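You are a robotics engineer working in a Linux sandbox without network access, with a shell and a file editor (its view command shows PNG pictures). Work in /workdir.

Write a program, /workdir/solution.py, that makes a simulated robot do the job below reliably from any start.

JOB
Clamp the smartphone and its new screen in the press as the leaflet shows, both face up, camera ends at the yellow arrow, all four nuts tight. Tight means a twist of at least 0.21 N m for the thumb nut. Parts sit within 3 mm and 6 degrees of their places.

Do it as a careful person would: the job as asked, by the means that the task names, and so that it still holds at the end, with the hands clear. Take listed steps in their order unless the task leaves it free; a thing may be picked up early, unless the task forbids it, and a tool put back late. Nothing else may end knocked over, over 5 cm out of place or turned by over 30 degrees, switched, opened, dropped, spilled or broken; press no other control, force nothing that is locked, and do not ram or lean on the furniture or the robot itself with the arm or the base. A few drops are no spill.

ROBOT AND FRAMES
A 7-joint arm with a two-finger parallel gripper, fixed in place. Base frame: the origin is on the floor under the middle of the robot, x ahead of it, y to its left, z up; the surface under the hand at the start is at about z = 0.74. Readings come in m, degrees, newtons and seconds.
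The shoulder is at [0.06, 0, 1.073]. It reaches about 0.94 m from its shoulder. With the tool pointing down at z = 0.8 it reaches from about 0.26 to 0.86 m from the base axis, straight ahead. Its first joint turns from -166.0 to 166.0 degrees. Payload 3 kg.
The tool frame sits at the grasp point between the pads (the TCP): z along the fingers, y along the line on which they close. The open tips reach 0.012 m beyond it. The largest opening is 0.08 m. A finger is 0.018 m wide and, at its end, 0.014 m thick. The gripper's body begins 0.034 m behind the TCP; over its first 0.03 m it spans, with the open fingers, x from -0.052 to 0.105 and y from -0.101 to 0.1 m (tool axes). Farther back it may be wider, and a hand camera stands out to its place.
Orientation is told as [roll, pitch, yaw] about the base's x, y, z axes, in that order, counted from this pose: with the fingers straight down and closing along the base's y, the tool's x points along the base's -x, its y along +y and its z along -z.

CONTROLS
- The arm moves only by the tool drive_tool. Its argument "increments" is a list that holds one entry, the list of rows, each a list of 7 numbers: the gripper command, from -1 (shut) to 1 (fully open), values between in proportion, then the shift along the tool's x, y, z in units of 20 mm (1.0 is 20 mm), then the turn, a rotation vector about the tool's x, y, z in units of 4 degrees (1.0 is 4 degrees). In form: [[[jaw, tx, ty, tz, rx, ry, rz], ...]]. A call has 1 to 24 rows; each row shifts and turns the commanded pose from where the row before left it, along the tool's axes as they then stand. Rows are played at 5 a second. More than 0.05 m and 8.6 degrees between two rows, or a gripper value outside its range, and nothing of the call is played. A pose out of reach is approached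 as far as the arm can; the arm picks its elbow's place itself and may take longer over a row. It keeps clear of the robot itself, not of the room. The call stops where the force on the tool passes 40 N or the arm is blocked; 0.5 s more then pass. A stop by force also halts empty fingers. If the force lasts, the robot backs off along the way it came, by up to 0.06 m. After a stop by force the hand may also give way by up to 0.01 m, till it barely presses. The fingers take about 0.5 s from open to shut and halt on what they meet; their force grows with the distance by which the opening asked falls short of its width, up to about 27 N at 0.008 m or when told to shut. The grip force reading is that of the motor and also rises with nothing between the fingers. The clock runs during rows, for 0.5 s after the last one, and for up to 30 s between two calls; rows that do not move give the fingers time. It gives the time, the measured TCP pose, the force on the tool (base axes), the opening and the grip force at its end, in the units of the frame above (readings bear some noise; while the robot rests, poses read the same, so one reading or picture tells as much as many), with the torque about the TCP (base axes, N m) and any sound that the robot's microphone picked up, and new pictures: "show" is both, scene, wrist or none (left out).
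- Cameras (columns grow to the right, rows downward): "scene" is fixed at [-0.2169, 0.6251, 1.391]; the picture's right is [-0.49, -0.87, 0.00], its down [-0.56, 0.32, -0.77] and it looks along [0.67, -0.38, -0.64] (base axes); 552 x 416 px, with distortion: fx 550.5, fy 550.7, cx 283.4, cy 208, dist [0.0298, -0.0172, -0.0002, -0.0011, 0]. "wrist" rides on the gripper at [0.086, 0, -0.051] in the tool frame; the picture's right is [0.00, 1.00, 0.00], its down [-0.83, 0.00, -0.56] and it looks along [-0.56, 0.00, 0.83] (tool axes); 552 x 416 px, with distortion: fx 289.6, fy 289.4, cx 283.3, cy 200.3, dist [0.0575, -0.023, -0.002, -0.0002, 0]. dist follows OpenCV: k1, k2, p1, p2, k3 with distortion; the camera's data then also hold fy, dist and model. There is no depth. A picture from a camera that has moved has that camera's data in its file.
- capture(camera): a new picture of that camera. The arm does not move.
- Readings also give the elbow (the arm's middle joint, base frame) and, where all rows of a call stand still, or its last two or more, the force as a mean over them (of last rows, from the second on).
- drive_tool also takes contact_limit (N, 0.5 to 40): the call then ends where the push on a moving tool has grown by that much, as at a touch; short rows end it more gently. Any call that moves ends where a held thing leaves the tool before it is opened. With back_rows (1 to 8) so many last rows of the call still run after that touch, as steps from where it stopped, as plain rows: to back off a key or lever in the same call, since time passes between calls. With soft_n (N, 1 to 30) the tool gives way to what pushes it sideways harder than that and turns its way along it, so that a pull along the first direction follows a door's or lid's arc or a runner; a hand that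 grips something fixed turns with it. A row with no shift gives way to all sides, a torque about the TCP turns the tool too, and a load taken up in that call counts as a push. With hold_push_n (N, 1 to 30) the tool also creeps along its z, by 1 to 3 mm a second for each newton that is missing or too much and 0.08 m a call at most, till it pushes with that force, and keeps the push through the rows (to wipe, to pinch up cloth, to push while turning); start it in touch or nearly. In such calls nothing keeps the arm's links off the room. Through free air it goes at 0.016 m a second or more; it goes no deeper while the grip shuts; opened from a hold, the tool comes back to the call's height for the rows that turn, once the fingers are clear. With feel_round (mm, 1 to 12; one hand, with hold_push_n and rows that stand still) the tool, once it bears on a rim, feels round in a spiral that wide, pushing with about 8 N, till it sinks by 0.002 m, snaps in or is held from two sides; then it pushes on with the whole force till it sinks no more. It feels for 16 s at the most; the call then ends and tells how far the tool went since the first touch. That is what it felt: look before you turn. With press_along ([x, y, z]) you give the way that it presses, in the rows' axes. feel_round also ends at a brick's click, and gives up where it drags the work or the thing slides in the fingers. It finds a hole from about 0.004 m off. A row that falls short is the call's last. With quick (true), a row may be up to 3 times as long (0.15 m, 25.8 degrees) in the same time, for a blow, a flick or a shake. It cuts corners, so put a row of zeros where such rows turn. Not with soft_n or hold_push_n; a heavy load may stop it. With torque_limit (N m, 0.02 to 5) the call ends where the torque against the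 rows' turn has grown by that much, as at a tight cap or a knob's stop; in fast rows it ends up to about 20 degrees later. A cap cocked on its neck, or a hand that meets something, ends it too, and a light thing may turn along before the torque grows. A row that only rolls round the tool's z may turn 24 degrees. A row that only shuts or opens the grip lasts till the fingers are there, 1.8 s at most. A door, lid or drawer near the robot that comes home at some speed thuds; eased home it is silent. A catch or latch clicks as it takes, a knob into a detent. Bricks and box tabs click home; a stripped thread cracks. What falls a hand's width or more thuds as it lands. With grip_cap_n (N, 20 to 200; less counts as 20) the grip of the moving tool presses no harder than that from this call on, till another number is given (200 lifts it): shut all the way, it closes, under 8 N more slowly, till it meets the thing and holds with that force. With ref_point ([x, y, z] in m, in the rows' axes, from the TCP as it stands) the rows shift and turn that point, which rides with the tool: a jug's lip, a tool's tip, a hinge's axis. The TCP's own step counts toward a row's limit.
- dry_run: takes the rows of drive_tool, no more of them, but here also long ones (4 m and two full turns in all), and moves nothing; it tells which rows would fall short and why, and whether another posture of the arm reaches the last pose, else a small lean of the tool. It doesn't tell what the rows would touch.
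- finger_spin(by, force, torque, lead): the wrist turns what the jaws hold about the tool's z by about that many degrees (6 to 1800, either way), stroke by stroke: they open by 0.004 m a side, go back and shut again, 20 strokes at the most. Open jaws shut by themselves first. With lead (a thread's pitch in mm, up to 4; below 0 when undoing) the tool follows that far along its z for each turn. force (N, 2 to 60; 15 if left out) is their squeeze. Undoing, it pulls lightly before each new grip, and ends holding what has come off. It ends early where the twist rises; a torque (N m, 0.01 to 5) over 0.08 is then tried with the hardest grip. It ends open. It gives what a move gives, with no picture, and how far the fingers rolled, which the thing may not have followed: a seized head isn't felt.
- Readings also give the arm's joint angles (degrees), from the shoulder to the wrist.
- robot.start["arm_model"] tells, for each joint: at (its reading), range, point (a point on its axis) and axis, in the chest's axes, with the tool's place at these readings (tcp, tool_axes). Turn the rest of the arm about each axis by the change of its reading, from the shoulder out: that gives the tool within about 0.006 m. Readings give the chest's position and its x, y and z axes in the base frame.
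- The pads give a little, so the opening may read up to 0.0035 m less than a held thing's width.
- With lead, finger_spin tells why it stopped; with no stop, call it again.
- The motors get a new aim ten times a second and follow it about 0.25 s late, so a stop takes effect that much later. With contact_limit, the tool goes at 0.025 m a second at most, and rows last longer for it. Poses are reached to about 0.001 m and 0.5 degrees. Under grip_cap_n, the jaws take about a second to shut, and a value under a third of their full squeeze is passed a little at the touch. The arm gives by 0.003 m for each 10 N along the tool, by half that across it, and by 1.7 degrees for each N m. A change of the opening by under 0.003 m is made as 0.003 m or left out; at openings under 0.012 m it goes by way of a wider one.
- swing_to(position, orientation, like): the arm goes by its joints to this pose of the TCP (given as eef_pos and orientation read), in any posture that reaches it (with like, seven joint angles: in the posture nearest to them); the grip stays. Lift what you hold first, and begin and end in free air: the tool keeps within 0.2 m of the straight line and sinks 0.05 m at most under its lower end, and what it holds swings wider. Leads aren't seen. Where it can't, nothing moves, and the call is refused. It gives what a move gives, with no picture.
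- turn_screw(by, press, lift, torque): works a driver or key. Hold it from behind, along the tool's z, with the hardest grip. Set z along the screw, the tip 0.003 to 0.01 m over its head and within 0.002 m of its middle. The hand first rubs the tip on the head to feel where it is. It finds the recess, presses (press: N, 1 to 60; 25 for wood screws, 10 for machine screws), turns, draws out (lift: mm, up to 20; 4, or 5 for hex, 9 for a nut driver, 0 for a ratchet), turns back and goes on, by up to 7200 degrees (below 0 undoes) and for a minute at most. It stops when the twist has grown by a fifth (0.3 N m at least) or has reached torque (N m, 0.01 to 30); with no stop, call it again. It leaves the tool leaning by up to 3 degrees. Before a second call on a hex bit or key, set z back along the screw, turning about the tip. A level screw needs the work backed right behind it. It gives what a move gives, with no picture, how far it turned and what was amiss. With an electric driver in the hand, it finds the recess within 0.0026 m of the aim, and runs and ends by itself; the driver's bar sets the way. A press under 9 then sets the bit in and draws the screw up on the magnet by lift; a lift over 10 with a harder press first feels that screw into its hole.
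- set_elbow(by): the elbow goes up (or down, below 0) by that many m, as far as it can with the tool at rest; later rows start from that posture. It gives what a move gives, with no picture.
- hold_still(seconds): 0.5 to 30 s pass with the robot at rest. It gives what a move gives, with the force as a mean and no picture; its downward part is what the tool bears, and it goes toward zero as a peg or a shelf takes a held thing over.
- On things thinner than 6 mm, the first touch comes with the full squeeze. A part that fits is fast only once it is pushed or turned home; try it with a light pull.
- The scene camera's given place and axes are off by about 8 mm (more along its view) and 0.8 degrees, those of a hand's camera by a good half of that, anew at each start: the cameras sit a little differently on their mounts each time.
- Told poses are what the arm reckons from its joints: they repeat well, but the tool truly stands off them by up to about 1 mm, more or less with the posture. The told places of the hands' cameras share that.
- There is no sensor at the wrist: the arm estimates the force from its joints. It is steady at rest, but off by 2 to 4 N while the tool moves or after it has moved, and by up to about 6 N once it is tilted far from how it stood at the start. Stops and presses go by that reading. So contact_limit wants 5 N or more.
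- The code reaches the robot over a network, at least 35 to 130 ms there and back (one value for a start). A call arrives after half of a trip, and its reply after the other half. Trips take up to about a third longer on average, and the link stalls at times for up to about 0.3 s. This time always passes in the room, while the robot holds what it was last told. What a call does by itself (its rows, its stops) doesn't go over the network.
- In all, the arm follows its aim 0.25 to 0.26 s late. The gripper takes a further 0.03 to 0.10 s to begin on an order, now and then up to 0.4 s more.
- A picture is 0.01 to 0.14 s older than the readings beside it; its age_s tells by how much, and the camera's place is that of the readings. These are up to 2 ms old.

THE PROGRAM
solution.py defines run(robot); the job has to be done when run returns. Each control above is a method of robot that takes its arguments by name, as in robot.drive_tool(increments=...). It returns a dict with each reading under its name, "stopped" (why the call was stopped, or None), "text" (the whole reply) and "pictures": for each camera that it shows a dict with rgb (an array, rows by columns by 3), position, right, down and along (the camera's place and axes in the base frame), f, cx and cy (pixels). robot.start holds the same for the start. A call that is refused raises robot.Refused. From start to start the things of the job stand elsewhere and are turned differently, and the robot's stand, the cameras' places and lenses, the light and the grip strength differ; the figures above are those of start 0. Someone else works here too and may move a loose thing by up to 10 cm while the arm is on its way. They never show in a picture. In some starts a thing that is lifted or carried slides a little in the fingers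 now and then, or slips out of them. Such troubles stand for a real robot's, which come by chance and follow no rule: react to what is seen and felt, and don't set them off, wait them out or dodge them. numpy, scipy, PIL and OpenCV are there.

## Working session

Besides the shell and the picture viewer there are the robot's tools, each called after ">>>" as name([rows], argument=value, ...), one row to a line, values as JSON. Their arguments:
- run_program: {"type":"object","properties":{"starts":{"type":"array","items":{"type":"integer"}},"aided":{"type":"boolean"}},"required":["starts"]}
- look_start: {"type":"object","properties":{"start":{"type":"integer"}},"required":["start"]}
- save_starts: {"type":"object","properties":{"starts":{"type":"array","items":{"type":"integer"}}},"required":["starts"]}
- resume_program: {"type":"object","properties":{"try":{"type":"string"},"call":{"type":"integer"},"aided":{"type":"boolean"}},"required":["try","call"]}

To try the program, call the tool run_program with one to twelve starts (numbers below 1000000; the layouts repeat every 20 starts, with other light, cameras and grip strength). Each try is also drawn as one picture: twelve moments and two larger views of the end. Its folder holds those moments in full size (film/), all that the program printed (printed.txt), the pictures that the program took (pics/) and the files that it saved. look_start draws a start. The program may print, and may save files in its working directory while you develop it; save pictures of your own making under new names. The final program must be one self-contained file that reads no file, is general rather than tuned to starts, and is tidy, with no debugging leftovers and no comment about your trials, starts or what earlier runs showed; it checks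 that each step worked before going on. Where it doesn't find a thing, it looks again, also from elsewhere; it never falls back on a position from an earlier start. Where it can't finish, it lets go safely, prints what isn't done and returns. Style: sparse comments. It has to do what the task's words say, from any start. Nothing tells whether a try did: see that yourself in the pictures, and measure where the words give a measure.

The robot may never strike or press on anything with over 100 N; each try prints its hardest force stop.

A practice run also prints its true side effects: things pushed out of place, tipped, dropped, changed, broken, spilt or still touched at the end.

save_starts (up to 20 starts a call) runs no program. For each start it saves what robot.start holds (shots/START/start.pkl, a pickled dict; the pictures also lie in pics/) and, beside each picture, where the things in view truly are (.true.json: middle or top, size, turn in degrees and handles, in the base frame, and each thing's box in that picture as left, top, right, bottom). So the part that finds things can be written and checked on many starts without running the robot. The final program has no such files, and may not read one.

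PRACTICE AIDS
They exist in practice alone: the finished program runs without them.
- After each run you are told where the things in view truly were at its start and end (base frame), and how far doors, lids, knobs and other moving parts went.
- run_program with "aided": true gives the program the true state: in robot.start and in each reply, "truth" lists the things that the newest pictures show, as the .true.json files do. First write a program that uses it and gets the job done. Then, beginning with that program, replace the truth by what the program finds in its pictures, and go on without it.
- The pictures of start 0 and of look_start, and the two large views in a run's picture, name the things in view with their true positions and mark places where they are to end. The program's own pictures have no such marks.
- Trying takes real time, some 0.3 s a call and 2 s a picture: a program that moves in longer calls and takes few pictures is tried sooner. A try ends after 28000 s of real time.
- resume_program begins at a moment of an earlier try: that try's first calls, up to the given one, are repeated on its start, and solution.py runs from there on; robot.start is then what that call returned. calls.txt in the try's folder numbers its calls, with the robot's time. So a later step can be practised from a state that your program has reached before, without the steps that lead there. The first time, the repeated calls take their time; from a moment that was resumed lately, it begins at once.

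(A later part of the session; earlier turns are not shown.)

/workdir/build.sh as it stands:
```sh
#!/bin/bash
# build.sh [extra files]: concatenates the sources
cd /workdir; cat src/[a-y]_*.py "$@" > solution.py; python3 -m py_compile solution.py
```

```bash
cd /workdir && cat src/e_arm.py src/f_grips.py
```

```text
# ---------------------------------------------------------------- moving

class Arm:
    """Moves the tool between absolute poses and keeps track of the commanded one."""

    def __init__(self, robot):
        self.robot = robot
        self.mount, self.tint = np.eye(4), 1.0
        self.note(robot.start)
        self.aim = self.pose.copy()
        self.jaw = 1.0
        self.shoulder = np.array(robot.start["chest position"]) + robot.start["arm_model"]["point"][0]
        self.told_mount = inv(self.pose) @ self.look().told

    def note(self, reply):
        self.reply = reply
        self.pose = read_pose(reply)
        self.opening = reply["grip_width"]
        self.stopped = reply["stopped"]

    def bearing(self, T):
        return np.degrees(np.arctan2(T[..., 1, 3] - self.shoulder[1], T[..., 0, 3] - self.shoulder[0]))

    def twist(self, T):
        """The wrist's turn from the middle of its range, were the tool at T."""
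        return wrap(tool_yaw(T) - self.bearing(T) - 45)

    def spare_reach(self, T):
        axis = T[..., :3, 2]
        wrist = T[..., :3, 3] - WRIST * axis - self.shoulder
        along = (wrist * axis).sum(-1)
        outer = UPPER_ARM + FOREARM - np.hypot(along, np.sqrt(norm(wrist) ** 2 - along ** 2) - WRIST_OFFSET)
        return np.minimum(outer, norm(wrist[..., :2]) - 0.2)

    def wrist_bend(self, T):
        """The angle from the forearm down to the tool. Near and below zero the elbow has to swing out."""
        outwards = heading(self.bearing(T))
        lean = np.arctan2((T[..., :3, 2] * outwards).sum(-1), -T[..., 2, 2])
        wrist = T[..., :3, 3] - WRIST * T[..., :3, 2] - self.shoulder
        x, z = (wrist * outwards).sum(-1) - WRIST_OFFSET * np.cos(lean), wrist[..., 2] - WRIST_OFFSET * np.sin(lean)
        corner = np.arccos(np.clip((x * x + z * z + FOREARM ** 2 - UPPER_ARM ** 2) / (2 * FOREARM * np.hypot(x, z)), -1, 1))
        return np.degrees(np.arctan2(x, -z) - corner - lean) - 12

    def play(self, poses, **options):
        """Sends poses as rows; returns False if a call was stopped."""
        for k in range(0, len(poses), 24):
            aims = [self.aim, *poses[k:k + 24]]
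            steps = [offset(inv(a) @ b, np.eye(4)) for a, b in zip(aims, aims[1:])]
            rows = [[self.jaw, *(s[:3] / 0.02).tolist(), *(np.degrees(s[3:]) / 4).tolist()] for s in steps]
            self.note(self.robot.drive_tool(increments=[rows], **options))
            self.aim = aims[-1]
            error = offset(self.pose, self.aim)
            if self.stopped or norm(error[:3]) > 0.006 or norm(error[3:]) > 0.06:
                self.aim = self.pose.copy()
                return False
        return True

    def between(self, start, goal, shares):
        """Poses at these shares of the way from start to goal, turning the wrist the way its range allows."""
        swing = wrap(tool_yaw(goal) - tool_yaw(start))
        if abs(swing) > 20:
            now = -45 - self.reply["joint angles"][6]
            swing = (self.twist(goal) - now - wrap(self.twist(start) - now)
                     + wrap(self.bearing(goal) - self.bearing(start)))
        swing = UP * np.radians(swing)
        lean = offset(pose(rot=spin(-swing)) @ goal, start)[3:]
        poses = np.tile(start, (len(shares), 1, 1))
        poses[:, :3, :3] = spin(np.outer(shares, swing)) @ spin(np.outer(shares, lean)) @ start[:3, :3]
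        poses[:, :3, 3] += np.outer(shares, goal[:3, 3] - start[:3, 3])
        return poses

    def go(self, *legs, step=0.038, **options):
        """Eases along each leg: a pose to go straight to, or many close ones to follow."""
        rows = [self.aim]
        for leg in legs:
            poses = self.between(rows[-1], leg, np.linspace(0, 1, 400)) if leg.ndim == 2 else leg
            effort = np.r_[0, np.cumsum(np.maximum(*strides(poses) / [[step], [7.2]]))]
            n = int(np.ceil(effort[-1] * 1.05))
            speeds = np.ones(1) if n < 2 else np.r_[0.5, np.ones(n - 1), 0.5]
            marks = np.searchsorted(effort, np.cumsum(speeds)[:-1] / speeds.sum() * effort[-1])
            rows += [*poses[marks], poses[-1], poses[-1]]
        return self.play(rows[1:-1], **options)

    def feel_to(self, goal, step=0.01):
        """Goes towards goal until something is in the way; gives the distance that is left."""
        left = np.inf
        for _ in range(4):
            arrived = self.go(goal, step=step, contact_limit=7)
            before, left = left, norm(goal[:3, 3] - self.pose[:3, 3])
            if arrived or left < 0.003 or left > before - 0.001:
                break
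        return left

    def settle(self, goal, within=0.35 * MM):
        """Works off what the joints' friction leaves of the way to a nearby goal."""
        for _ in range(4):
            error = offset(goal, self.pose)
            if norm(error[:2]) < within and abs(error[2]) < 2 * within and norm(error[3:]) < 18 * within:
                break
            if norm(error[:3]) > 0.01 or norm(error[3:]) > 0.1 or not self.play([nudged(self.aim, 0.8 * error)]):
                break

    def set_jaw(self, width):
        self.jaw = float(np.clip(width / 0.04 - 1, -1, 1))

    def open_to(self, width):
        self.set_jaw(width)
        self.play([self.aim] * 4)

    def squeeze(self, opening):
        """Shuts the fingers towards an opening; the hand gives way if one of them catches."""
        before = self.pose
        self.set_jaw(opening)
        self.play([self.aim] * 4, soft_n=12)
        if norm(self.pose[:3, 3] - before[:3, 3]) > 0.002:
            self.aim = self.pose.copy()

    def holds(self, width):
        return abs(self.opening - width + MM) < 0.003 and self.reply["grasp_force"] > 5

    def lift_elbow(self):
        """The elbow drifts sideways over many moves, and there may be a wall."""
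        side = np.cross(UP, apply(self.pose, [0, 0, -WRIST]) - self.shoulder)
        if abs((self.reply["elbow"] - self.shoulder) @ side) > 0.05 * norm(side):
            self.adopt(self.robot.set_elbow(by=0.15))
            log("elbow", self.reply["elbow"], self.reply["joint angles"], self.reply["text"][-150:].replace("\n", " "))  # DEV

    def adopt(self, reply):
        """Takes over from a call that moved the tool by itself."""
        self.note(reply)
        self.aim = self.pose.copy()

    def look(self):
        picture = self.robot.capture(camera="wrist")["pictures"]["wrist"]
        return View(picture, self.mount, self.pose, self.opening, self.tint)

    def viewpoint(self, target, yaw, slant, distance):
        """The tool pose from which the camera sees target from that far, slant degrees off the vertical."""
        along = self.told_mount[:3, 2]
        T = tool_pose((0, 0, 0), yaw, np.degrees(np.arctan2(-along[0], along[2])) - slant)
        camera = T @ self.told_mount
        return shifted(T, target - distance * camera[:3, 2] - camera[:3, 3])



# ---------------------------------------------------------------- the job, and ways to hold its parts

class Part:
    def __init__(self, kind, T):
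        self.kind, self.shape, self.pose = kind, SHAPES[kind], T
        self.name = kind.split(" on ")[0]


class Seat:
    """A part's place in the press (mm). Its guides begin at the height entry; it may come to rest slack too high."""

    def __init__(self, kind, x, y, z, entry, yaw=0, slack=0):
        self.kind, self.shape = kind, SHAPES[kind]
        self.pose, self.depth, self.slack = pose(np.array([x, y, z]) * MM, yaw), entry - z * MM, slack * MM
        self.done = False


def leaflet_steps():
    sheets = zip(SHEETS, (0, 4, 11, 13, 17))
    return ([Seat("fence", -72, 0, 0, PIN_TOP), Seat("fence", 72, 0, 0, PIN_TOP, 180)]
            + [Seat(kind, 0, 0, z, SHAPES["fence"].height) for kind, z in sheets]
            + [Seat("bar", x, 0, 25, STUD_TOP) for x in (-38, 38)]
            + [Seat("washer", x, y, 35, STUD_TOP) for x, y in STUDS]
            + [Seat("nut", x, y, 37, STUD_TOP, slack=8) for x, y in STUDS])


class Hold:
    """The ways to grip a kind of part, plainest first, as tool poses in its frame.

    In mm: its width, the fingertips' heights over its underside, how far off its middle they may be,
    and how far under its top they have to be at least.
    """

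    def __init__(self, width, tips, yaws, span=0, roll=8, pitches=range(-30, 31, 5), gaps=(6, 3.5, 1.5), bite=0.9):
        self.width, self.yaws, self.bite = width * MM, yaws, bite * MM
        alongs = np.linspace(-span, span, 2 * round(span / 6) + 1)
        options = np.meshgrid(yaws, alongs, pitches, np.arange(-roll, roll + 1, 2), gaps, tips)
        yaw, along, pitch, roll, gap, tip = np.reshape(options, (6, -1))
        cost = np.abs(along) / 12 + np.abs(pitch) / 5 + np.abs(roll) / 1.5 + (6 - gap) ** 2 / 5 + (tip - tips[0]) / 3
        height = tip - width / 2 * np.abs(np.sin(np.radians(roll)))
        poses = backed(tool_pose((heading(yaw) * along[:, None] + UP * height[:, None]) * MM, yaw, pitch, roll), TIPS)
        order = np.argsort(cost, kind="stable")
        self.poses, self.costs, self.openings = poses[order], cost[order], (width + 2 * gap[order]) * MM


SHEETS = ("red pad", "phone", "screen", "green pad", "block")
ROUND, STEEP = range(0, 360, 15), range(-50, 51, 5)
HOLDS = {
    "fence": Hold(19, (5, 12), (90, 270), 18),
    "red pad": Hold(59, (-1,), (0, 180), 48),
    "phone": Hold(59, (0,), (0, 180), 48),
    "screen": Hold(59, (-2,), (0, 180), 48),
    "green pad": Hold(59, (-1,), (0, 180), 48),
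    "block": Hold(59, (0,), (0, 180), 48),
    "bar": Hold(22, (1.5,), (90, 270), 54, 14),
    "washer": Hold(18, (-3,), ROUND, 4, 0),
    "nut": Hold(28, (2.5,), ROUND),
    "fence on its ears": Hold(20, (17, 24), (90, 270), 30),
    "fence on its back": Hold(20, (4, 10), (90, 270), 30),
    "bar on its edge": Hold(10, (12,), (90, 270), 48),
    "nut on its head": Hold(28, (1,), ROUND, roll=0, pitches=STEEP, gaps=(5,)),
    "nut on its rim": Hold(28, (9,), (0, 180), 6, pitches=STEEP, bite=16),
}
BY_ITS_ENDS = Hold(76, (10,), (0, 180), roll=0, pitches=STEEP, gaps=(2,))
# By how many degrees about its y axis a fallen part is turned before it is let go.
RIGHTING = {"fence on its ears": -65, "fence on its back": 65, "bar on its edge": 35, "nut on its head": 85, "nut on its rim": 75}
RESTS = {**dict.fromkeys((*SHEETS, "washer"), 11 * MM), "nut": 2 * MM}
RAILS = lattice(np.r_[-45:-38, 39:46], range(-25, 26), [-2]) * MM
SPREAD = 0.03

Grip = namedtuple("Grip", "cost pose width opening bite target")


class Planner:
    """Chooses grips, shoves and ways that are in reach and keep the hand off everything else."""

    RING = np.array([(-180, 0, 0), (-150, -110, 0), (-50, -110, 0), (50, -110, 0), (150, -110, 0),
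                     (180, 0, 0), (140, 95, 0), (40, 95, 0), (-40, 95, 0), (-140, 95, 0)]) * MM

    def __init__(self, arm, terrain, press, rests):
        self.arm, self.terrain, self.press, self.rests = arm, terrain, press, rests

    def free(self, poses):
        return (self.arm.spare_reach(poses) > 0) & (self.terrain.clearance(poses, HAND, 3) > 3 * MM)

    def roomy(self, T):
        return self.terrain.clearance(T, np.vstack([HAND, finger_points(0.06)]), 10) > 0.015

    def strain(self, poses):
        return np.maximum(np.abs(self.arm.twist(poses)) - 90, 0) / 30 + np.maximum(5 - self.arm.wrist_bend(poses), 0) / 3

    def can_place(self, poses, width):
        return self.free(poses) & (self.terrain.clearance(poses, finger_points(width + 0.006), 1) > -0.01)

    def plan(self, part, seat):
        """A grip that takes a part to its seat; failing a good one, to a place from where that will go better."""
        if part.kind in RIGHTING:
            return self.righting(part, self.spots(part.shape)) or self.relay(part, seat)
        direct = self.direct(part, seat)
        if direct and direct.cost < 8:
            return direct
        relay = self.relay(part, seat)
        return relay if relay and (not direct or relay.cost + 4 < direct.cost) else direct

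    def direct(self, part, seat, most=None):
        return self.grip(part, HOLDS[part.kind], part.shape.alike([self.press @ seat.pose]), most)

    def relay(self, part, seat):
        """A grip that takes a part to free rails or a bare spot, where it can be had with a plain one."""
        def handy(places):
            parts = [Part(part.kind, T) for T in part.shape.alike(places)]
            if part.kind in RIGHTING:
                return [p.pose for p in parts if self.righting(p, [p.pose])]
            return [p.pose for p in parts if getattr(self.direct(p, seat, 400), "cost", np.inf) < 10]

        rests = self.rests + [levelled(part.pose) @ pose([x, y, 0]) for x, y in product((-0.014, 0.014), (-0.01, 0, 0.01))]
        rests = [T for T in rests if part.kind in SHEETS and 0 < self.terrain.clearance(T, part.shape.rim, 8) < 0.014
                 and T[2, 3] < self.press[2, 3]]
        return self.grip(part, HOLDS[part.kind], handy(rests) or handy(self.spots(part.shape)))

    def spots(self, shape):
        places = [pose(xyz, yaw_of(self.press) + yaw)
                  for xyz in self.terrain.bare_spots() for yaw in range(0, shape.period or 1, 45)]
        return [T for T in places if self.terrain.clearance(T, shape.rim, 20) > -MM][:12]

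    def righting(self, part, spots):
        shape, hold = part.shape, BY_ITS_ENDS if part.name == "fence" else HOLDS[part.kind]
        turned = pose(rot=spin([0, np.radians(RIGHTING[part.kind]), 0]))
        turned[:3, 3] = -apply(turned, middle(shape, np.eye(4))) * [1, 0, 0] - UP * apply(turned, shape.rim)[:, 2].min()
        targets = np.array([T @ turned for T in shape.alike(spots)] if shape.period else shape.alike([T @ turned for T in spots]))
        grips = (self.grip(part, hold, list(raised(targets, rise))) for rise in np.arange(3) * shape.radius / 4 if spots)
        return next(filter(None, grips), None)

    def grip(self, part, hold, targets, most=None):
        """The plainest grip by which a part can be taken where it lies and set down at one of the targets."""
        best = None
        for first in range(0, most or len(hold.poses), 400) if targets else ():
            if best and best.cost <= hold.costs[first]:
                break
            for opening in np.unique(hold.openings):
                index = first + np.flatnonzero(hold.openings[first:first + 400] == opening)
                best = min(filter(None, [best, *self.grips(part, hold, targets, index, opening)]), key=lambda g: g.cost, default=None)
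        return best

    def grips(self, part, hold, targets, index, opening):
        shape, arm = part.shape, self.arm
        at = part.pose @ hold.poses[index]
        fingers = np.vstack([finger_points(opening), finger_points(hold.width - MM)])
        lift = np.maximum(0, 0.6 * MM - self.terrain.clearance(at, fingers, 1))
        at = raised(at, lift)
        local = inv(part.pose) @ at
        bite = shape.face - (local[:, 2] @ [0, 0, TIPS, 1] + np.abs(local[:, 2, 1]) * hold.width / 2)
        cost = hold.costs[index] + lift / 0.002 + self.strain(at) + np.maximum(0, 3.5 - bite / MM) * 3
        keep = np.flatnonzero(bite > max(hold.bite, min(0.4 * shape.face - MM, 4 * MM)))
        keep = keep[self.free(at[keep])]
        for back in (0.015, 0.035):
            near = backed(at[keep], back)
            keep = keep[self.free(near) & (self.terrain.clearance(near, fingers, 1) > 0)]
        for target in targets if len(keep) else ():
            to = target @ local[keep]
            total = cost[keep] + self.strain(to) + np.abs(arm.twist(to) - arm.twist(at[keep])) / 200
            total += np.abs(arm.twist(at[keep]) - arm.twist(arm.aim)) / 300 + np.maximum(0, 0.8 + to[:, 2, 2]) * 25
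            fine = np.flatnonzero(self.can_place(to, hold.width))
            if len(fine):
                k = fine[total[fine].argmin()]
                yield Grip(total[k], local[keep[k]], hold.width, opening, bite[keep[k]], target)

    def touches(self, part):
        """Tool poses that push a sheet by an edge, with the ways that they push, or that drag another part by its top."""
        shape, sheet = part.shape, part.kind in SHEETS
        yaws = (0, 90, 180, 270) if sheet else np.add(HOLDS[part.kind].yaws, 90)
        sides, asides = ((-1, 1), range(-3, 4)) if sheet else (0, (-4, 0, 4) if part.kind == "washer" else 0)
        yaw, pitch, side, aside = np.reshape(np.meshgrid(yaws, range(-40, 41, 5), sides, asides), (4, -1))
        ways = heading(yaw) * side[:, None]
        tips = ways * ((ways @ shape.rim.T).min(1) - 0.009)[:, None]
        tips += heading(yaw + 90 * sheet) * aside[:, None] * shape.rim.max(0) / 5
        tips[:, 2] = (MM if sheet else shape.face) + 0.009 * np.abs(np.sin(np.radians(pitch)))
        return backed(tool_pose(tips, yaw, pitch), TIPS), ways, np.abs(pitch) / 5 + np.abs(aside)

    def shove(self, part, seat):
        """Tool poses that slide a part towards the nearest place where it can be gripped; a sheet stays on its rails."""
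        shape, terrain, start, sheet = part.shape, self.terrain, levelled(part.pose), part.kind in SHEETS
        touches, ways, costs = self.touches(part)
        firsts = touches.copy()
        firsts[:, :3, 3] -= 0.005 * ways
        fingers = finger_points(SPREAD * bool(shape.period))
        steps = [(i, j, 0) for i, j in product((-1, 0, 1), repeat=2)] + [(0, 0, -1), (0, 0, 1)] * bool(shape.period)
        queue, seen = [(0, (0, 0, 0), [], costs)], {(0, 0, 0)}
        while queue and len(seen) < 4000:
            length, node, path, costs = heappop(queue)
            T = start @ pose(np.r_[node[:2], 0] * (0.004 if sheet else 0.01), 10 * node[2])
            rim = apply(T, shape.rim)
            if path and not ((terrain.under(rim, 2) < T[2, 3] + 2.5 * MM) & terrain.top[terrain.cells(rim)]).all():
                continue
            poses = T @ (touches if path else firsts)
            costs = np.where(self.free(poses) & (terrain.clearance(poses, fingers, 1) > -0.5 * MM), costs, np.inf)
            if costs.min() == np.inf or (sheet and length > 4):
                continue
            if path and all(self.can_take(Part(part.kind, nudged(T, share * offset(T, path[-1]))), seat) for share in (0, -0.25, 0.25)):
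                k = (costs + self.strain(poses)).argmin()
                return np.array([start @ firsts[k], *((path + [T])[1:14] @ touches[k])])
            for step in steps:
                after, fits = tuple(np.add(node, step)), ~ways.any(1) | (norm(ways - step) < 0.1)
                if after not in seen and fits.any():
                    seen.add(after)
                    heappush(queue, (length + norm(step), after, path + [T], np.where(fits, costs, np.inf)))
        return None

    def sweep(self, point, wanted):
        """Tool poses that brush the shut fingers through a point, heading about as wanted if there is room."""
        options = np.meshgrid(range(0, 360, 15), range(0, 360, 90), range(-30, 31, 10), (0, -0.008, 0.008))
        angle, yaw, pitch, aside = np.reshape(options, (4, -1))
        tips = point + heading(angle + 90) * aside[:, None] + np.outer(0.009 * np.abs(np.sin(np.radians(pitch))), UP)
        paths = np.array([backed(tool_pose(tips - back * heading(angle), angle + yaw, pitch), TIPS) for back in (0.028, 0.014, 0)])
        fine = (self.free(paths) & (self.terrain.clearance(paths, finger_points(0), 1) > 0)).all(0)
        landing = self.terrain.under(point + 0.014 * heading(angle), 6) - self.terrain.level
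        cost = np.abs(wrap(angle - wanted, 180)) / 30 + np.abs(pitch) / 10 + (np.abs(aside) + landing) / 0.004 + self.strain(paths[0])
        return paths[:, np.where(fine, cost, np.inf).argmin()] if fine.any() else None

    def can_take(self, part, seat):
        if part.kind in SHEETS:
            grip = self.plan(part, seat)
            return grip and grip.bite > 0.4 * part.shape.face
        return self.grip(part, HOLDS[part.kind], [part.pose], 800) if part.kind in RIGHTING else self.direct(part, seat, 800)

    def way(self, goal, load, headroom):
        """Legs to goal that clear everything. A load is taken by the way that keeps it lowest, lest it fall."""
        start = self.arm.aim
        ring = list(apply(self.press, self.RING))
        pairs = list(zip(ring, ring[1:] + ring[:1]))
        best = None
        for vias in [[], [(start[:3, 3] + goal[:3, 3]) / 2], *([p] for p in ring), *pairs, *(p[::-1] for p in pairs)]:
            corners = np.array([start[:3, 3], *vias, goal[:3, 3]])
            run = np.r_[0, np.cumsum(norm(np.diff(corners[:, :2], axis=0)) + 1e-6)]
            plans = [(corners, run / run[-1])]
            if vias:
                plans += [(corners, np.minimum(run / run[-2], 1)),
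                          (np.insert(corners, 1, corners[1], 0), np.r_[0, 0, np.ones(len(vias) + 1)])]
            for corners, shares in plans:
                cost, poses = self.traverse(start, goal, corners, shares, load, headroom)
                if not best or cost < best[0]:
                    best = cost, poses
            if load is None and best[1][:, 2, 3].max() < max(start[2, 3], goal[2, 3]) + 0.08 and best[0] < 1e4:
                break
        return best[1][0], best[1], goal

    def traverse(self, start, goal, corners, shares, load, headroom):
        """Close poses through corners, with these shares of the turn done at them, just over the terrain."""
        turn = strides(self.arm.between(start, goal, np.linspace(0, 1, 9)))[1].sum()
        steps = np.maximum(norm(np.diff(corners[:, :2], axis=0)) / 0.005, np.diff(shares) * turn / 1.4)
        marks = np.r_[0, np.cumsum(np.ceil(steps + 1e-6))]
        index = np.arange(marks[-1] + 1)
        poses = self.arm.between(start, goal, np.interp(index, marks, shares))
        poses[:, :3, 3] = np.c_[np.interp(index, marks, corners[:, 0]), np.interp(index, marks, corners[:, 1]), 0 * index]
        low = np.vstack([finger_points(self.arm.opening), *([] if load is None else [load])])
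        need = headroom - np.minimum(self.terrain.clearance(poses, HAND, 3), self.terrain.clearance(poses, low, 6))
        need = np.maximum(need, self.terrain.level + 0.022 - (low @ poses[:, 2, :3].T).min(0))
        if load is None:
            need = np.maximum(need, np.linspace(start[2, 3], goal[2, 3], len(index)))
        need[[0, -1]] = np.maximum(need[[0, -1]], [start[2, 3], goal[2, 3]])
        poses[:, 2, 3] = (need - 0.008 * np.maximum(np.abs(index - index[:, None]) - 2, 0)).max(1)
        cost = len(index) + np.abs(np.diff(np.r_[start[2, 3], poses[:, 2, 3], goal[2, 3]])).sum() / 0.005
        if load is not None:
            points = load @ np.swapaxes(poses[:, :3, :3], 1, 2) + poses[:, None, :3, 3]
            heights = np.array([points[..., 2].min(1), self.terrain.under(points, 6).max(1)]) - self.terrain.level
            cost += ((heights / [[0.04], [0.025]]) ** 2).sum()
        return cost + 1e4 * (self.arm.spare_reach(poses).min() < -0.002), poses
```

```bash
cd /workdir && sed -n 1,290p src/g_job.py
```

```text
# ---------------------------------------------------------------- keeping track of the bench

class Trouble(Exception):
    """A step didn't go as it should."""


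class Bench:
    """Finds the press and the loose parts, and takes the hand around among them."""

    def __init__(self, robot, seats):
        self.robot, self.arm, self.seats = robot, Arm(robot), seats
        self.press = self.planner = None
        self.headroom, self.released = 0.009, np.eye(4)
        self.loose, self.bumps, self.ghosts, self.rests, self.views = [], [], [], [], []

    def travel(self, goal, load=None):
        arm = self.arm
        if norm(arm.aim[:3, 3] - arm.pose[:3, 3]) > 0.0035:
            arm.aim = arm.pose.copy()
        if load is None:
            arm.lift_elbow()
        legs = self.planner.way(goal, load, self.headroom) if self.planner else [goal]
        if not arm.go(*legs, step=0.038 if load is None else 0.025):
            self.headroom += 0.015 * ("force" in (arm.stopped or ""))
            raise Trouble(f"the arm stopped on its way ({arm.stopped or 'out of reach'})")

    def look_from(self, target, yaw, slant, distance):
        """A picture of target, from the free viewpoint in reach that is nearest to the wanted one."""
        arm = self.arm
        changes = sorted(product((0, 25, -25, 50, -50, 90, -90, 180), (0, 10, 20, 30, -10, -20), (0, 0.04, 0.08)),
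                         key=lambda c: abs(c[0]) / 40 + abs(c[1]) / 10 + c[2] / 0.03)
        for turn, lean, farther in changes:
            T = arm.viewpoint(target, yaw + turn, slant + lean, distance + farther)
            if arm.spare_reach(T) > 0.015 and (not self.planner or self.planner.roomy(T)):
                with suppress(Trouble):
                    self.travel(T)
                break
        return arm.look()

    def look_over(self, x, y, turn, slant, distance, z=-PLATE):
        return self.look_from(apply(self.press, [x, y, z]), yaw_of(self.press) + turn, slant, distance)

    def find_press(self):
        scene = View(self.robot.start["pictures"]["scene"])
        centre = scene.on_level(scene.centre, BENCH_HEIGHT + PLATE)
        outwards = self.arm.bearing(pose(centre))
        for aside, turn, distance in ((0, 0, 0.5), (0.15, 20, 0.42), (-0.15, -20, 0.42), (0, 40, 0.36)):
            target = centre + aside * heading(outwards + 90)
            view = self.look_from(target, outwards + turn, 0, distance)
            fits = [Fit(PRESS, T, [view], sigmas(5, 6, 0.5, 3)) for T in search(PRESS, view, pose(target), (0.3, 0.3))]
            for fit in distinct(fits, 0.05):
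                if self.gauge_press(fit):
                    return
        raise Trouble("the press wasn't found")

    def gauge_press(self, first):
        """Looks at the press from all round, which also gives the camera's true seat and its colour cast."""
        fits, self.press, self.arm.mount = [first], first.pose, np.eye(4)
        for turn, slant, distance in ((90, 5, 0.32), (20, 30, 0.2), (90, 45, 0.2), (180, 45, 0.24), (180, 10, 0.22)):
            view = self.look_over(0, 0, turn, slant, distance, 0.02)
            fit = Fit(PRESS, self.press, [view], sigmas(4, 5, 0.6, 1), reach=9)
            log("cal", fit)  # DEV
            if fit.good:
                fits.append(fit)
                self.arm.mount, self.press = calibrate(fits, self.press)
        if len(fits) > 3:
            grey = np.median(np.vstack([f.views[0].colours(apply(f.pose, PRESS.patches["grey"])) for f in fits]), 0)
            self.arm.tint = grey / grey[1] / PLATE_COLOUR
            log("tint", self.arm.tint.round(3).tolist())  # DEV
        return len(fits) > 3

    def fitted(self):
        return [Part(s.kind, self.press @ s.pose) for s in self.seats if s.done]

    def others(self, *parts):
        return [p for p in self.loose + self.fitted() if p not in parts]

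    def set_apart(self, *parts):
        """From now on, plans treat everything but these parts as in the way."""
        self.planner.terrain.update(self.others(*parts), self.bumps + [apply(T, RAILS) for T in self.rests])

    def blockers(self, point, parts):
        near = [p for p in parts if norm(p.pose[:2, 3] - point[:2]) < p.shape.radius + 0.1]
        return solids(PRESS, self.press) + [b for p in near for b in solids(p.shape, p.pose, -0.5 * MM)]

    def plausible(self, fit):
        shape, local = fit.shape, inv(self.press) @ fit.pose
        x, y, z = middle(shape, local)
        within = -0.52 < x < 0.38 and -0.3 < y < 0.18 and z < 0.075
        if not (within and fit.good and fit.support > 0.65 and fit.shown > 0.6 and tilt_of(fit.pose) < 45):
            return False
        corners = apply(local, np.c_[shape.outline, 0 * shape.outline[:, 0]])
        sunk = -(corners[:, 2] + PLATE * (np.abs(corners[:, :2]) > [0.108, 0.062]).any(1)).min()
        if sunk > (0.009 if shape.radius > 0.02 else 0.017 if len(fit.views) == 1 else 0.006):
            return False
        taken = self.fitted() + [p for p in self.ghosts if p.shape is shape and fit.support < 0.85]
        if any(KINDS[shape].startswith(p.name) and off_sight(fit, middle(p.shape, p.pose)) < 0.013 for p in taken):
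            return False
        view = fit.views[0]
        rgb = view.colours(apply(fit.pose, shape.rim * (1 + 0.014 / norm(shape.rim))[:, None]))
        return self.in_press(fit.pose) or (painted("wood", rgb) | painted("blue", rgb)).mean() > 0.3

    def in_press(self, T):
        return (np.abs(apply(inv(self.press), T[:3, 3])[:2]) < [0.135, 0.09]).all()

    def detect(self, kind, view, height, half):
        shape = SHAPES[kind]
        level = self.press @ pose([0, 0, height + shape.face])
        level[:3, 3] = view.on_level(view.centre, level[2, 3])
        blockers = solids(PRESS, self.press)
        fits = [best_fit(shape, T, view, blockers, sigmas(4, 4, 3, 4), 4) for T in search(shape, view, level, half, most=8)]
        return [fit for fit in fits if self.plausible(fit)]

    def confirmed(self, fit, views):
        """The fit with a second view that agrees with it, if there is one."""
        first, points = fit.views[0], apply(fit.pose, fit.shape.rim + UP * fit.shape.face)
        blockers = self.blockers(fit.pose[:3, 3], self.fitted())
        others = [v for v in views if norm(v.eye - first.eye) > 0.06 and v.shows(points, blockers).mean() > 0.6]
        fits = [Fit(fit.shape, fit.pose, [first, v], sigmas(4, 8, 4, 3), blockers) for v in others]
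        return max((f for f in fits if self.plausible(f)), key=lambda f: f.support, default=None)

    def scour(self, name, wanted, fits, looks):
        """Adds the named parts that lie at odd heights or have fallen over. Any but a plain sighting needs a second one."""
        for kind in (k for k in SHAPES if k.startswith(name)):
            fits = fits + [fit for view, heights, half in looks for height in heights
                           for fit in self.detect(kind, view, height - PLATE, half)]
            plain = [f for f in fits if f.shape is SHAPES[name] and f.support > 0.82 and tilt_of(f.pose) < 10]
            if len(distinct(plain, 0.014)) >= wanted:
                break
        odd = [fit for shape in KINDS for fit in distinct([f for f in fits if f.shape is shape], 0.005) if fit not in plain]
        return plain + list(filter(None, (self.confirmed(fit, self.views) for fit in odd)))

    def survey(self, name=None, effort=0):
        """Finds all loose parts anew. The named one may lie anywhere and anyhow; effort adds more looks for it."""
        turn = 90 + (0, 25, -25)[effort]
        wide = [self.look_over(x, 0, 90, 0, 0.5) for x in (-0.05, -0.18)]
        views = [self.look_over(x, y, turn, 0, 0.36) for x, y in ((-0.3, -0.05), (-0.06, -0.12), (0.2, -0.05))]
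        wanted = Counter(seat.kind for seat in self.seats if not seat.done)
        found = {kind: [fit for view in views for fit in self.detect(kind, view, RESTS.get(kind, 0) - PLATE, (0.3, 0.25))]
                 for kind in wanted}
        if name:
            looks = [(view, (0,), (0.3, 0.25)) for view in views]
            looks += [(view, np.arange(0, 0.07, 0.015), (0.15, 0.12))
                      for view in (wide[0], self.look_over(0, 0, turn, 10 + 10 * effort, 0.26))]
            for x, y in ((0.22, 0.03), (0.2, -0.15), (0, -0.15), (-0.25, -0.15), (-0.25, 0.03)) if effort else ():
                looks.append((self.look_over(x, y, turn, 15, 0.25), (0, 0.015), (0.2, 0.16)))
            self.views = self.views * bool(effort) + [wide[1]] + [look[0] for look in looks]
            found[name] = self.scour(name, wanted[name], found[name], looks)
        self.loose = []
        for kind, fits in found.items():
            fits = distinct(fits, 0.014)
            for fit in fits: log("found", KINDS[fit.shape], fit)  # DEV
            self.loose += [Part(KINDS[f.shape], levelled(f.pose) if tilt_of(f.pose) < 6 else f.pose) for f in fits[:wanted[kind]]]
        for part in self.loose:
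            # A fallen part most likely still points as it did in the fingers, which tells where its top is.
            if part.kind.startswith("fence on") and part.pose[:3, 1] @ self.released[:3, 1] < 0:
                part.pose = part.pose @ pose(yaw=180)
        self.planner = Planner(self.arm, Terrain(self.press, wide + views, self.others()), self.press, self.rests)
        return sum(part.name == name for part in self.loose) == wanted[name]

    def spot(self, part, view):
        """The part in a close picture, near where it is thought to lie."""
        shape, blockers = part.shape, self.blockers(part.pose[:3, 3], self.others(part))
        level = part.pose @ pose([0, 0, shape.face])
        guesses = [part.pose] + search(shape, view, level, (0.012, 0.012), blockers, 2)
        fits = [best_fit(shape, T, view, blockers, sigmas(6, 4, 2, 3), 9) for T in guesses]
        return max((fit for fit in fits if fit.good and fit.shown > 0.4), key=lambda f: f.support, default=None)

    def pinpoint(self, part, tool=None):
        """Measures a part from two places: on the way to a grip (a tool pose in its frame), or else from over it."""
        shape, T, views = part.shape, part.pose, []
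        blockers = self.blockers(T[:3, 3], self.others(part))
        self.set_apart()
        for back, slant in ((0.1, 10), (0.04, 40)):
            near = None if tool is None else backed(pose(T[:3, 3], rot=part.pose[:3, :3]) @ tool, back)
            if near is not None and self.planner.free(near):
                self.travel(near)
                views.append(self.arm.look())
            else:
                views.append(self.look_from(middle(shape, T), yaw_of(self.press) + 90, slant, 0.2))
            fit = self.spot(part, views[0]) if len(views) == 1 else Fit(shape, T, views, sigmas(4, 4, 3, 2), blockers, 9)
            log("look", fit)  # DEV
            if not (fit and fit.good):
                self.ghosts.append(part)
                raise Trouble(f"the {part.kind} isn't where it was")
            T = fit.pose if shape.period else fit.pose @ pose(yaw=yaw_of(part.pose) - yaw_of(fit.pose))
        self.set_apart(part)
        if tilt_of(T) < (1.5 if shape.period else 4):
            above = T[2, 3] - self.planner.terrain.under(apply(T, shape.rim)).max()
            T = raised(levelled(T), -above * (abs(above) < 0.002))
        part.pose = T


# ---------------------------------------------------------------- doing the job

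class Job(Bench):
    def __init__(self, robot):
        super().__init__(robot, leaflet_steps())
        self.load = self.held = None
        self.width = 0.0

    def choose(self, seat):
        """The loose part to take next, and its grip if it has one. What lies in the press has to go first."""
        options = []
        for part in [p for p in self.loose if p.name == seat.kind]:
            self.set_apart(part)
            options.append((part, self.planner.plan(part, seat)))
        if not options:
            raise Trouble(f"no {seat.kind} was found")
        return min(options, key=lambda o: (not self.in_press(o[0].pose), o[1].cost if o[1] else np.inf))

    def slide(self, poses, opening, pressing=False):
        """Comes down on the first of these tool poses and follows the others; gives the move that the tool made."""
        arm, moved = self.arm, np.eye(4)
        log("slide", apply(inv(self.press), poses[[0, -1], :3, 3]).ravel() * 1e3, tilt_of(poses[0]))  # DEV
        arm.set_jaw(opening)
        self.set_apart()
        self.travel(raised(poses[0], 0.025))
        arm.settle(arm.aim, 0.5 * MM)
        arm.feel_to(raised(arm.aim, -0.025 - 2 * MM * pressing), 0.005)
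        if arm.pose[2, 3] < poses[0, 2, 3] + 0.003:
            path = np.vstack([poses[[0, 0]], *(arm.between(a, b, [0.25, 0.5, 0.75, 1]) for a, b in zip(poses, poses[1:]))])
            path[:, :3, 3] += arm.aim[:3, 3] - poses[0, :3, 3]
            options = dict(hold_push_n=6, press_along=(-poses[0, 2, :3]).tolist()) if pressing else dict(contact_limit=10)
            arm.play(path, **options)
            arm.adopt(arm.reply)
            moved = raised(arm.pose, poses[0, 2, 3] - arm.pose[2, 3]) @ inv(poses[0])
        arm.go(raised(arm.aim, 0.04))
        return moved

    def shove(self, part, seat):
        """Slides a part that can't be gripped where it lies: a sheet by its edge, others under the fingertips."""
        poses = self.planner.shove(part, seat)
        if poses is None:
            return self.make_room(part, seat)
        part.pose = self.slide(poses, SPREAD * bool(part.shape.period), part.kind not in SHEETS) @ part.pose

    def topple(self, wanted):
        """Lays down a washer that stands on its edge. Its faces mirror the bench, so only its rim's glint shows."""
        blockers = solids(PRESS, self.press) + [b for p in self.others() for b in solids(p.shape, p.pose, 4 * MM)]
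        point = self.planner.terrain.glint(self.views, blockers)
        poses = None if point is None else self.planner.sweep(point, wanted)
        log("glint", point is not None and apply(inv(self.press), point) * 1e3, poses is not None)  # DEV
        if poses is not None:
            with suppress(Trouble):
                self.slide(poses, 0)
        return poses is not None

    def recover(self, name):
        """Finds the loose parts anew; gives False if one of this name stays missing."""
        for wanted in (0, 90, 45, None):
            if any(self.survey(name, effort) for effort in range(3)):
                return True
            if name != "washer" or wanted is None or not self.topple(yaw_of(self.press) + wanted):
                return False

    def make_room(self, part, seat):
        """Sets aside the neighbour that keeps the fingers from a part."""
        for other in sorted(self.loose, key=lambda p: norm(apply(p.pose, p.shape.rim) - part.pose[:3, 3]).min())[:4]:
            self.set_apart(part, other)
            if other is not part and (self.planner.plan(part, seat) or self.planner.shove(part, seat) is not None):
                self.pinpoint(other)
                grip = self.planner.relay(other, next(s for s in self.seats if s.kind == other.name))
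                log("room", other.kind, bool(grip))  # DEV
                if grip:
                    self.pick(other, grip)
                    return self.set_down(other, grip.target)
        self.ghosts.append(part)
        self.bumps.clear()
        raise Trouble(f"the {part.name} lies where the hand can't get at it")

    def pick(self, part, grip):
        arm, goal, self.width = self.arm, part.pose @ grip.pose, grip.width
        arm.set_jaw(grip.opening)
        near = backed(goal, 0.03)
        if norm(offset(near, arm.aim)[3:]) > 0.05 or norm(near[:3, 3] - arm.aim[:3, 3]) > 0.02:
            self.set_apart()
            self.travel(near)
            self.set_apart(part)
        arm.go(backed(goal, 0.02))
        arm.settle(backed(goal, 0.02), 0.5 * MM)
        # A thin edge needs the fingertips down on the support, and jaws that don't snap over it if it slips.
        thin = grip.bite < 3.5 * MM
        arm.feel_to(raised(arm.aim @ pose([0, 0, 0.02]), -0.003 * thin))
        log("down", arm.stopped and arm.stopped[:40], offset(arm.pose, goal) * 1e3)  # DEV
        if arm.pose[2, 3] - goal[2, 3] > max(2 * MM, grip.bite / 2):
            tips = finger_points(grip.opening)
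            self.bumps.append(apply(arm.pose, tips[tips[:, 2] > TIPS - MM]))
```

```bash
cd /workdir && sed -n 290,524p src/g_job.py; cat x_dev.py sh.sh
```

```text
            self.bumps.append(apply(arm.pose, tips[tips[:, 2] > TIPS - MM]))
            arm.go(near)
            raise Trouble(f"the fingers met something beside the {part.kind}")
        if thin and arm.stopped:
            arm.go(raised(arm.aim, -0.7 * MM))
        arm.squeeze(grip.width - (0.0045 if thin else 0.012))
        log("shut", arm.opening, arm.reply["grasp_force"], offset(arm.pose, goal) * 1e3)  # DEV
        if not arm.holds(grip.width):
            arm.open_to(grip.opening)
            arm.go(near)
            raise Trouble(f"the {part.kind} wasn't gripped")
        self.load, self.held = part, inv(arm.pose) @ part.pose
        self.gauge_held(part, arm.look())
        if part.kind in SHEETS and not self.in_press(part.pose) and tilt_of(part.pose) < 1:
            self.rests.append(part.pose)

    def gauge_held(self, part, view):
        """Measures how the part sits in the fingers; gives False if the picture doesn't tell."""
        arm, shape = self.arm, part.shape
        if not arm.holds(self.width):
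            raise Trouble(f"the {part.kind} slipped out")
        fit = Fit(shape, arm.pose @ self.held, [view], sigmas(2, 0.7, 1.5, 2), reach=9)
        log("held", fit, arm.opening, offset(inv(arm.pose) @ fit.pose, self.held) * 1e3)  # DEV
        if fit.support < 0.72:
            slides = [pose([x, 0, z], rot=spin([0, pitch, 0])) @ self.held for x, z, pitch in
                      product(np.arange(-2, 3) * 0.005, np.arange(0, shape.height, 0.004), (-0.15, 0, 0.15))]
            other = max((Fit(shape, arm.pose @ T, [view], sigmas(4, 3, 8, 5), reach=9) for T in slides),
                        key=lambda f: f.support * np.sqrt(f.shown))
            log("slid", other, offset(inv(arm.pose) @ other.pose, self.held) * 1e3)  # DEV
            fit = other if other.support > fit.support + 0.05 else fit
        if fit.support > 0.5:
            self.held = inv(arm.pose) @ fit.pose
        return fit.support > 0.5

    def carry(self, part, T):
        """Takes the held part to T, with room under it for sliding down to the fingertips."""
        sag = max(0, part.shape.face - (inv(self.held) @ [0, 0, TIPS, 1])[2])
        self.travel(T @ inv(self.held), apply(self.held, part.shape.rim - sag * UP))

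    def place(self, part, seat, target):
        """Lowers the held part into its seat and lets go; gives how far over the seat that was."""
        arm, width, target = self.arm, self.width, inv(self.press) @ target
        for _ in range(3):
            before = self.held
            self.carry(part, raised(self.press @ target, seat.depth + 0.015))
            view = arm.look()
            if not self.gauge_held(part, view) and part.shape.period:
                raise Trouble(f"the {part.kind} isn't seen in the fingers")
            if norm(offset(self.held, before)[3:]) < 0.05:
                break
        blockers = [b for p in [Part(part.kind, arm.pose @ self.held)] + self.fitted() for b in solids(p.shape, p.pose, MM)]
        press = Fit(PRESS, self.press, [view], sigmas(0.7, 0.5, 0.1, 0.2), blockers)
        log("press", press, offset(press.pose, self.press) * 1e3)  # DEV
        goal = press.pose @ target @ inv(self.held)
        if not self.planner.can_place(raised(goal, 0.003), width):
            raise Trouble(f"the {part.kind} sits badly in the fingers")
        arm.go(raised(goal, seat.depth + 0.003))
        arm.settle(raised(goal, seat.depth + 0.003))
        dip = -apply(inv(self.held), finger_points(width))[:, 2].min()
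        bottom = goal[2, 3] + (dip + 0.7 * MM if dip > -0.5 * MM else -0.002)
        arm.feel_to(raised(arm.aim, bottom - arm.pose[2, 3]), 0.004)
        gap = arm.pose[2, 3] - goal[2, 3]
        log("set", gap, offset(arm.pose, goal) * 1e3, bool(arm.stopped))  # DEV
        if arm.holds(width) and part.kind not in SHEETS and gap > seat.slack + max(dip, 0) + 0.002:
            arm.adopt(self.robot.drive_tool(increments=[[[arm.jaw, 0, 0, 0, 0, 0, 0]] * 5], hold_push_n=10, feel_round=3,
                                            press_along=(-arm.pose[2, :3]).tolist()))
            log("felt", arm.stopped, offset(arm.pose, goal) * 1e3)  # DEV
            arm.feel_to(raised(arm.aim, bottom - arm.pose[2, 3]), 0.004)
            gap = arm.pose[2, 3] - goal[2, 3]
            log("set again", gap, arm.opening)  # DEV
            if gap > seat.depth - 0.004:
                arm.go(raised(arm.aim, 0.012))
                raise Trouble(f"the {part.kind} doesn't go on")
        self.let_go(seat.depth + 0.06)
        return gap

    def let_go(self, rise):
        self.arm.open_to(self.width + 0.008)
        self.released, self.load = self.arm.pose @ self.held, None
        self.arm.go(raised(self.arm.aim, rise))

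    def set_down(self, part, T):
        self.carry(part, raised(T, 0.015))
        self.gauge_held(part, self.arm.look())
        self.arm.feel_to(raised(T @ inv(self.held), -MM), 0.004)
        self.let_go(0.05)
        self.survey(part.name)

    def put_back(self, part):
        """Sets a part that is still in the fingers down where it was taken."""
        if self.arm.holds(self.width):
            with suppress(Trouble):
                self.carry(part, raised(part.pose, 0.015))
                self.arm.feel_to(raised(self.arm.aim, -0.02), 0.004)
        self.let_go(0.04)

    def is_seated(self, seat, looks):
        T = self.press @ seat.pose
        guess = raised(T, 0.75 * seat.slack)
        blockers = self.blockers(T[:3, 3], [])
        for turn in looks:
            view = self.arm.look() if turn is None else self.look_over(*seat.pose[:2, 3], turn, 15, 0.17, seat.pose[2, 3])
            fit = Fit(seat.shape, guess, [view], sigmas(2, 2, 2, 2), blockers)
            error = offset(fit.pose, T)
            log("seated", fit, error * 1e3)  # DEV
            if (fit.support > 0.5 and fit.paint > 0.6 and norm(error[:2]) < 2.5 * MM and error[2] < seat.slack + 2.5 * MM
                    and np.degrees(norm(error[3:])) < (2 if seat.shape.period else 5)):
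                return True
        return False

    def advance(self, part, grip, seat):
        """One move with a part. Gives how far over its seat it was let go, or None if it isn't there yet."""
        if norm(offset(part.pose, self.press @ seat.pose)[:3]) < 0.006 + seat.slack and self.is_seated(seat, (90,)):
            return 0.75 * seat.slack
        self.arm.set_jaw(max(HOLDS[part.kind].width + 0.012, 0.04))
        self.pinpoint(part, grip and grip.pose)
        grip = self.planner.plan(part, seat)
        log("==", part.kind, grip and np.r_[grip.cost, grip.opening * 1e3, grip.bite * 1e3, tilt_of(grip.pose), grip.pose[:3, 3] * 1e3, apply(inv(self.press), grip.target[:3, 3]) * 1e3].round(1))  # DEV
        if not grip:
            return self.shove(part, seat)
        self.pick(part, grip)
        if norm(offset(grip.target, self.press @ seat.pose)[:3]) > MM:
            return self.set_down(part, grip.target)
        gap = self.place(part, seat, grip.target)
        self.set_apart(part)
        if not self.is_seated(seat, (None, 90, 180)):
            raise Trouble(f"the {seat.kind} isn't in its place")
        return gap

    def install(self, seat):
        reason = "too many moves"
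        for _ in range(12):
            part = None
            try:
                part, grip = self.choose(seat)
                gap = self.advance(part, grip, seat)
                if gap is not None:
                    seat.done = True
                    self.loose.remove(part)
                    self.set_apart()
                    return gap
            except (Trouble, self.robot.Refused) as trouble:
                log("TROUBLE", trouble)  # DEV
                reason = trouble
                if self.load:
                    self.put_back(self.load)
                if not self.recover(seat.kind) and not part:
                    break
        raise Trouble(reason)

    # ------------------------------------------------------------ the nuts

    def reach_nut(self, seat, gap=0.0):
        """Puts the open fingers round a nut, the wrist wound back for a long stroke."""
        arm = self.arm
        point = apply(self.press @ seat.pose, [0, 0, gap + 1.5 * MM + TIPS])
        T = tool_pose(point, arm.bearing(pose(point)) + 160)
        arm.set_jaw(HOLDS["nut"].width + 0.012)
        self.set_apart()
        arm.go(raised(arm.aim, max(0, T[2, 3] + 0.03 - arm.aim[2, 3])))
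        self.travel(raised(T, 0.03))
        if arm.feel_to(T) > 0.004:
            raise Trouble("the fingers don't get round a nut")
        arm.settle(T, 0.5 * MM)

    def spin_nut(self, seat, degrees, gap=0.0):
        """Spins a nut on; gives False if it got hard to turn."""
        arm = self.arm
        self.reach_nut(seat, gap)
        while degrees > 30:
            arm.adopt(self.robot.finger_spin(by=min(degrees, 900), lead=THREAD / MM))
            log("spin", degrees, arm.reply["fingers rolled"], arm.stopped)  # DEV
            if arm.stopped:
                return False
            degrees -= max(arm.reply["fingers rolled"], 100)
        return True

    def pull_up(self, seat, idle):
        """Turns a nut slowly with the hardest grip and gives the twists read; idle collects those with open fingers."""
        arm = self.arm

        def twists(count):
            for _ in range(count):
                arm.play([arm.aim @ pose(yaw=2.5), arm.aim @ pose(yaw=5)])
                yield arm.reply["torque"][2]

        self.reach_nut(seat)
        idle.extend(twists(5))
        arm.open_to(0)
        if abs(arm.opening - HOLDS["nut"].width) > 0.004:
            raise Trouble("a nut isn't on its stud")
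        readings = list(twists(14))
        arm.open_to(HOLDS["nut"].width + 0.012)
        return readings

    def tighten(self):
        """Brings the nuts down evenly, then pulls them up crosswise until two rounds find them all tight."""
        nuts = slack = [seat for seat in self.seats if seat.kind == "nut"]
        for _ in range(3):
            slack = [seat for seat in slack if self.spin_nut(seat, 260)]
        peaks = []
        for _ in range(10):
            idle = []
            twists = np.array([self.pull_up(seat, idle) for seat in nuts]) - np.mean(idle)
            slack = [seat for seat, twist in zip(nuts, twists.mean(1)) if twist < SNUG]
            # The fingers slip over a flat of a tight nut every sixth step: the twist that it holds is at the peaks.
            peak = twists[:, 2:].reshape(4, -1, 6).mean(1).max(1)
            log("pull", np.mean(idle), twists.mean(1) * 100, peak * 100)  # DEV
            peaks = [] if slack else peaks + [peak]
            if len(peaks) > 1 and np.mean(peaks, 0).min() > TIGHT:
                return np.mean(peaks, 0)
            for seat in slack:
                self.spin_nut(seat, 150)
        raise Trouble(f"the nuts only take {np.round(peak, 2)} N m")

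    def run(self):
        try:
            self.find_press()
            self.survey()
            for seat in self.seats:
                gap = self.install(seat)
                if seat.kind == "nut":
                    # Stopping short of the washer keeps the bar level while the other nuts aren't on.
                    self.spin_nut(seat, (gap - 0.8 * MM) / THREAD * 360, gap)
            twists = self.tighten()
            print(f"Done: the press is assembled, and the nuts take {np.round(twists, 2)} N m.")
        except (Trouble, self.robot.Refused) as trouble:
            missing = [seat.kind for seat in self.seats if not seat.done]
            print(f"Not done: {', '.join(missing + ['tightening the nuts'])}. Reason: {trouble}.")
        self.arm.open_to(max(self.arm.opening, 0.04))
        self.arm.go(raised(self.arm.aim, max(0, BENCH_HEIGHT + 0.25 - self.arm.aim[2, 3])))


def run(robot):
    Job(robot).run()


import pickle as _pk, time as _time, traceback as _tb
np.set_printoptions(precision=2, suppress=True, linewidth=170)
_LOG, _FITS, _OUT = [], [], open("dev.txt", "w")


class Rec:
    def __init__(s, robot):
        s.r, s.start, s.Refused = robot, robot.start, robot.Refused
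        _LOG.append(("start", {}, s.strip(robot.start)))

    def strip(s, o):
        return {k: ({c: {a: b for a, b in p.items() if a != "rgb"} for c, p in v.items()} if k == "pictures" else v) for k, v in o.items()}

    def __getattr__(s, name):
        f = getattr(s.r, name)

        def call(**k):
            t = _time.time(); o = f(**k)
            _LOG.append((name, k, dict(s.strip(o), real=_time.time() - t)))
            return o
        return call


_look = Arm.look
def _look2(s):
    v = _look(s); v.call = len(_LOG) - 1; return v
Arm.look = _look2


def log(*a):
    for x in a:
        if isinstance(x, Fit):
            name = next((k for k, v in SHAPES.items() if v is x.shape), "press")
            _FITS.append((len(_LOG) - 1, a[0], name, x.pose, [(v.call, v.camera, v.tool, v.opening) for v in x.views]))
    print(len(_LOG) - 1, *[round(float(x), 4) if isinstance(x, (float, np.floating)) else x for x in a], file=_OUT, flush=True)


def run(robot):
    t = _time.time()
    try:
        dev_main(Rec(robot))
    except Exception:
        log(_tb.format_exc()); print(_tb.format_exc()[-600:])
    _pk.dump((_LOG, _FITS), open("log.pkl", "wb"))
    print("troubles:", [l.split(" ", 2)[::2] for l in (x.strip()[:60] for x in open("dev.txt")) if " TROUBLE " in l][:8])
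    print("calls", len(_LOG), "real", round(_time.time() - t), "robot", [o["time"] for n, k, o in _LOG if "time" in o][-1])


def dev_main(robot):
    Job(robot).run()
#!/bin/bash
grep -v "press\|elbow\| down \| shut \| set \|installed" runs/$1/dev.txt | sed 's/ shown.*paint/ p/; s/> .*/>/; s/  */ /g' | cut -c1-110
```

```bash
cd /workdir && ./build.sh x_dev.py && echo ok && df -h /workdir | tail -1
```

```text
ok
/dev/vda        252G  1.8G   80G   3% /
```

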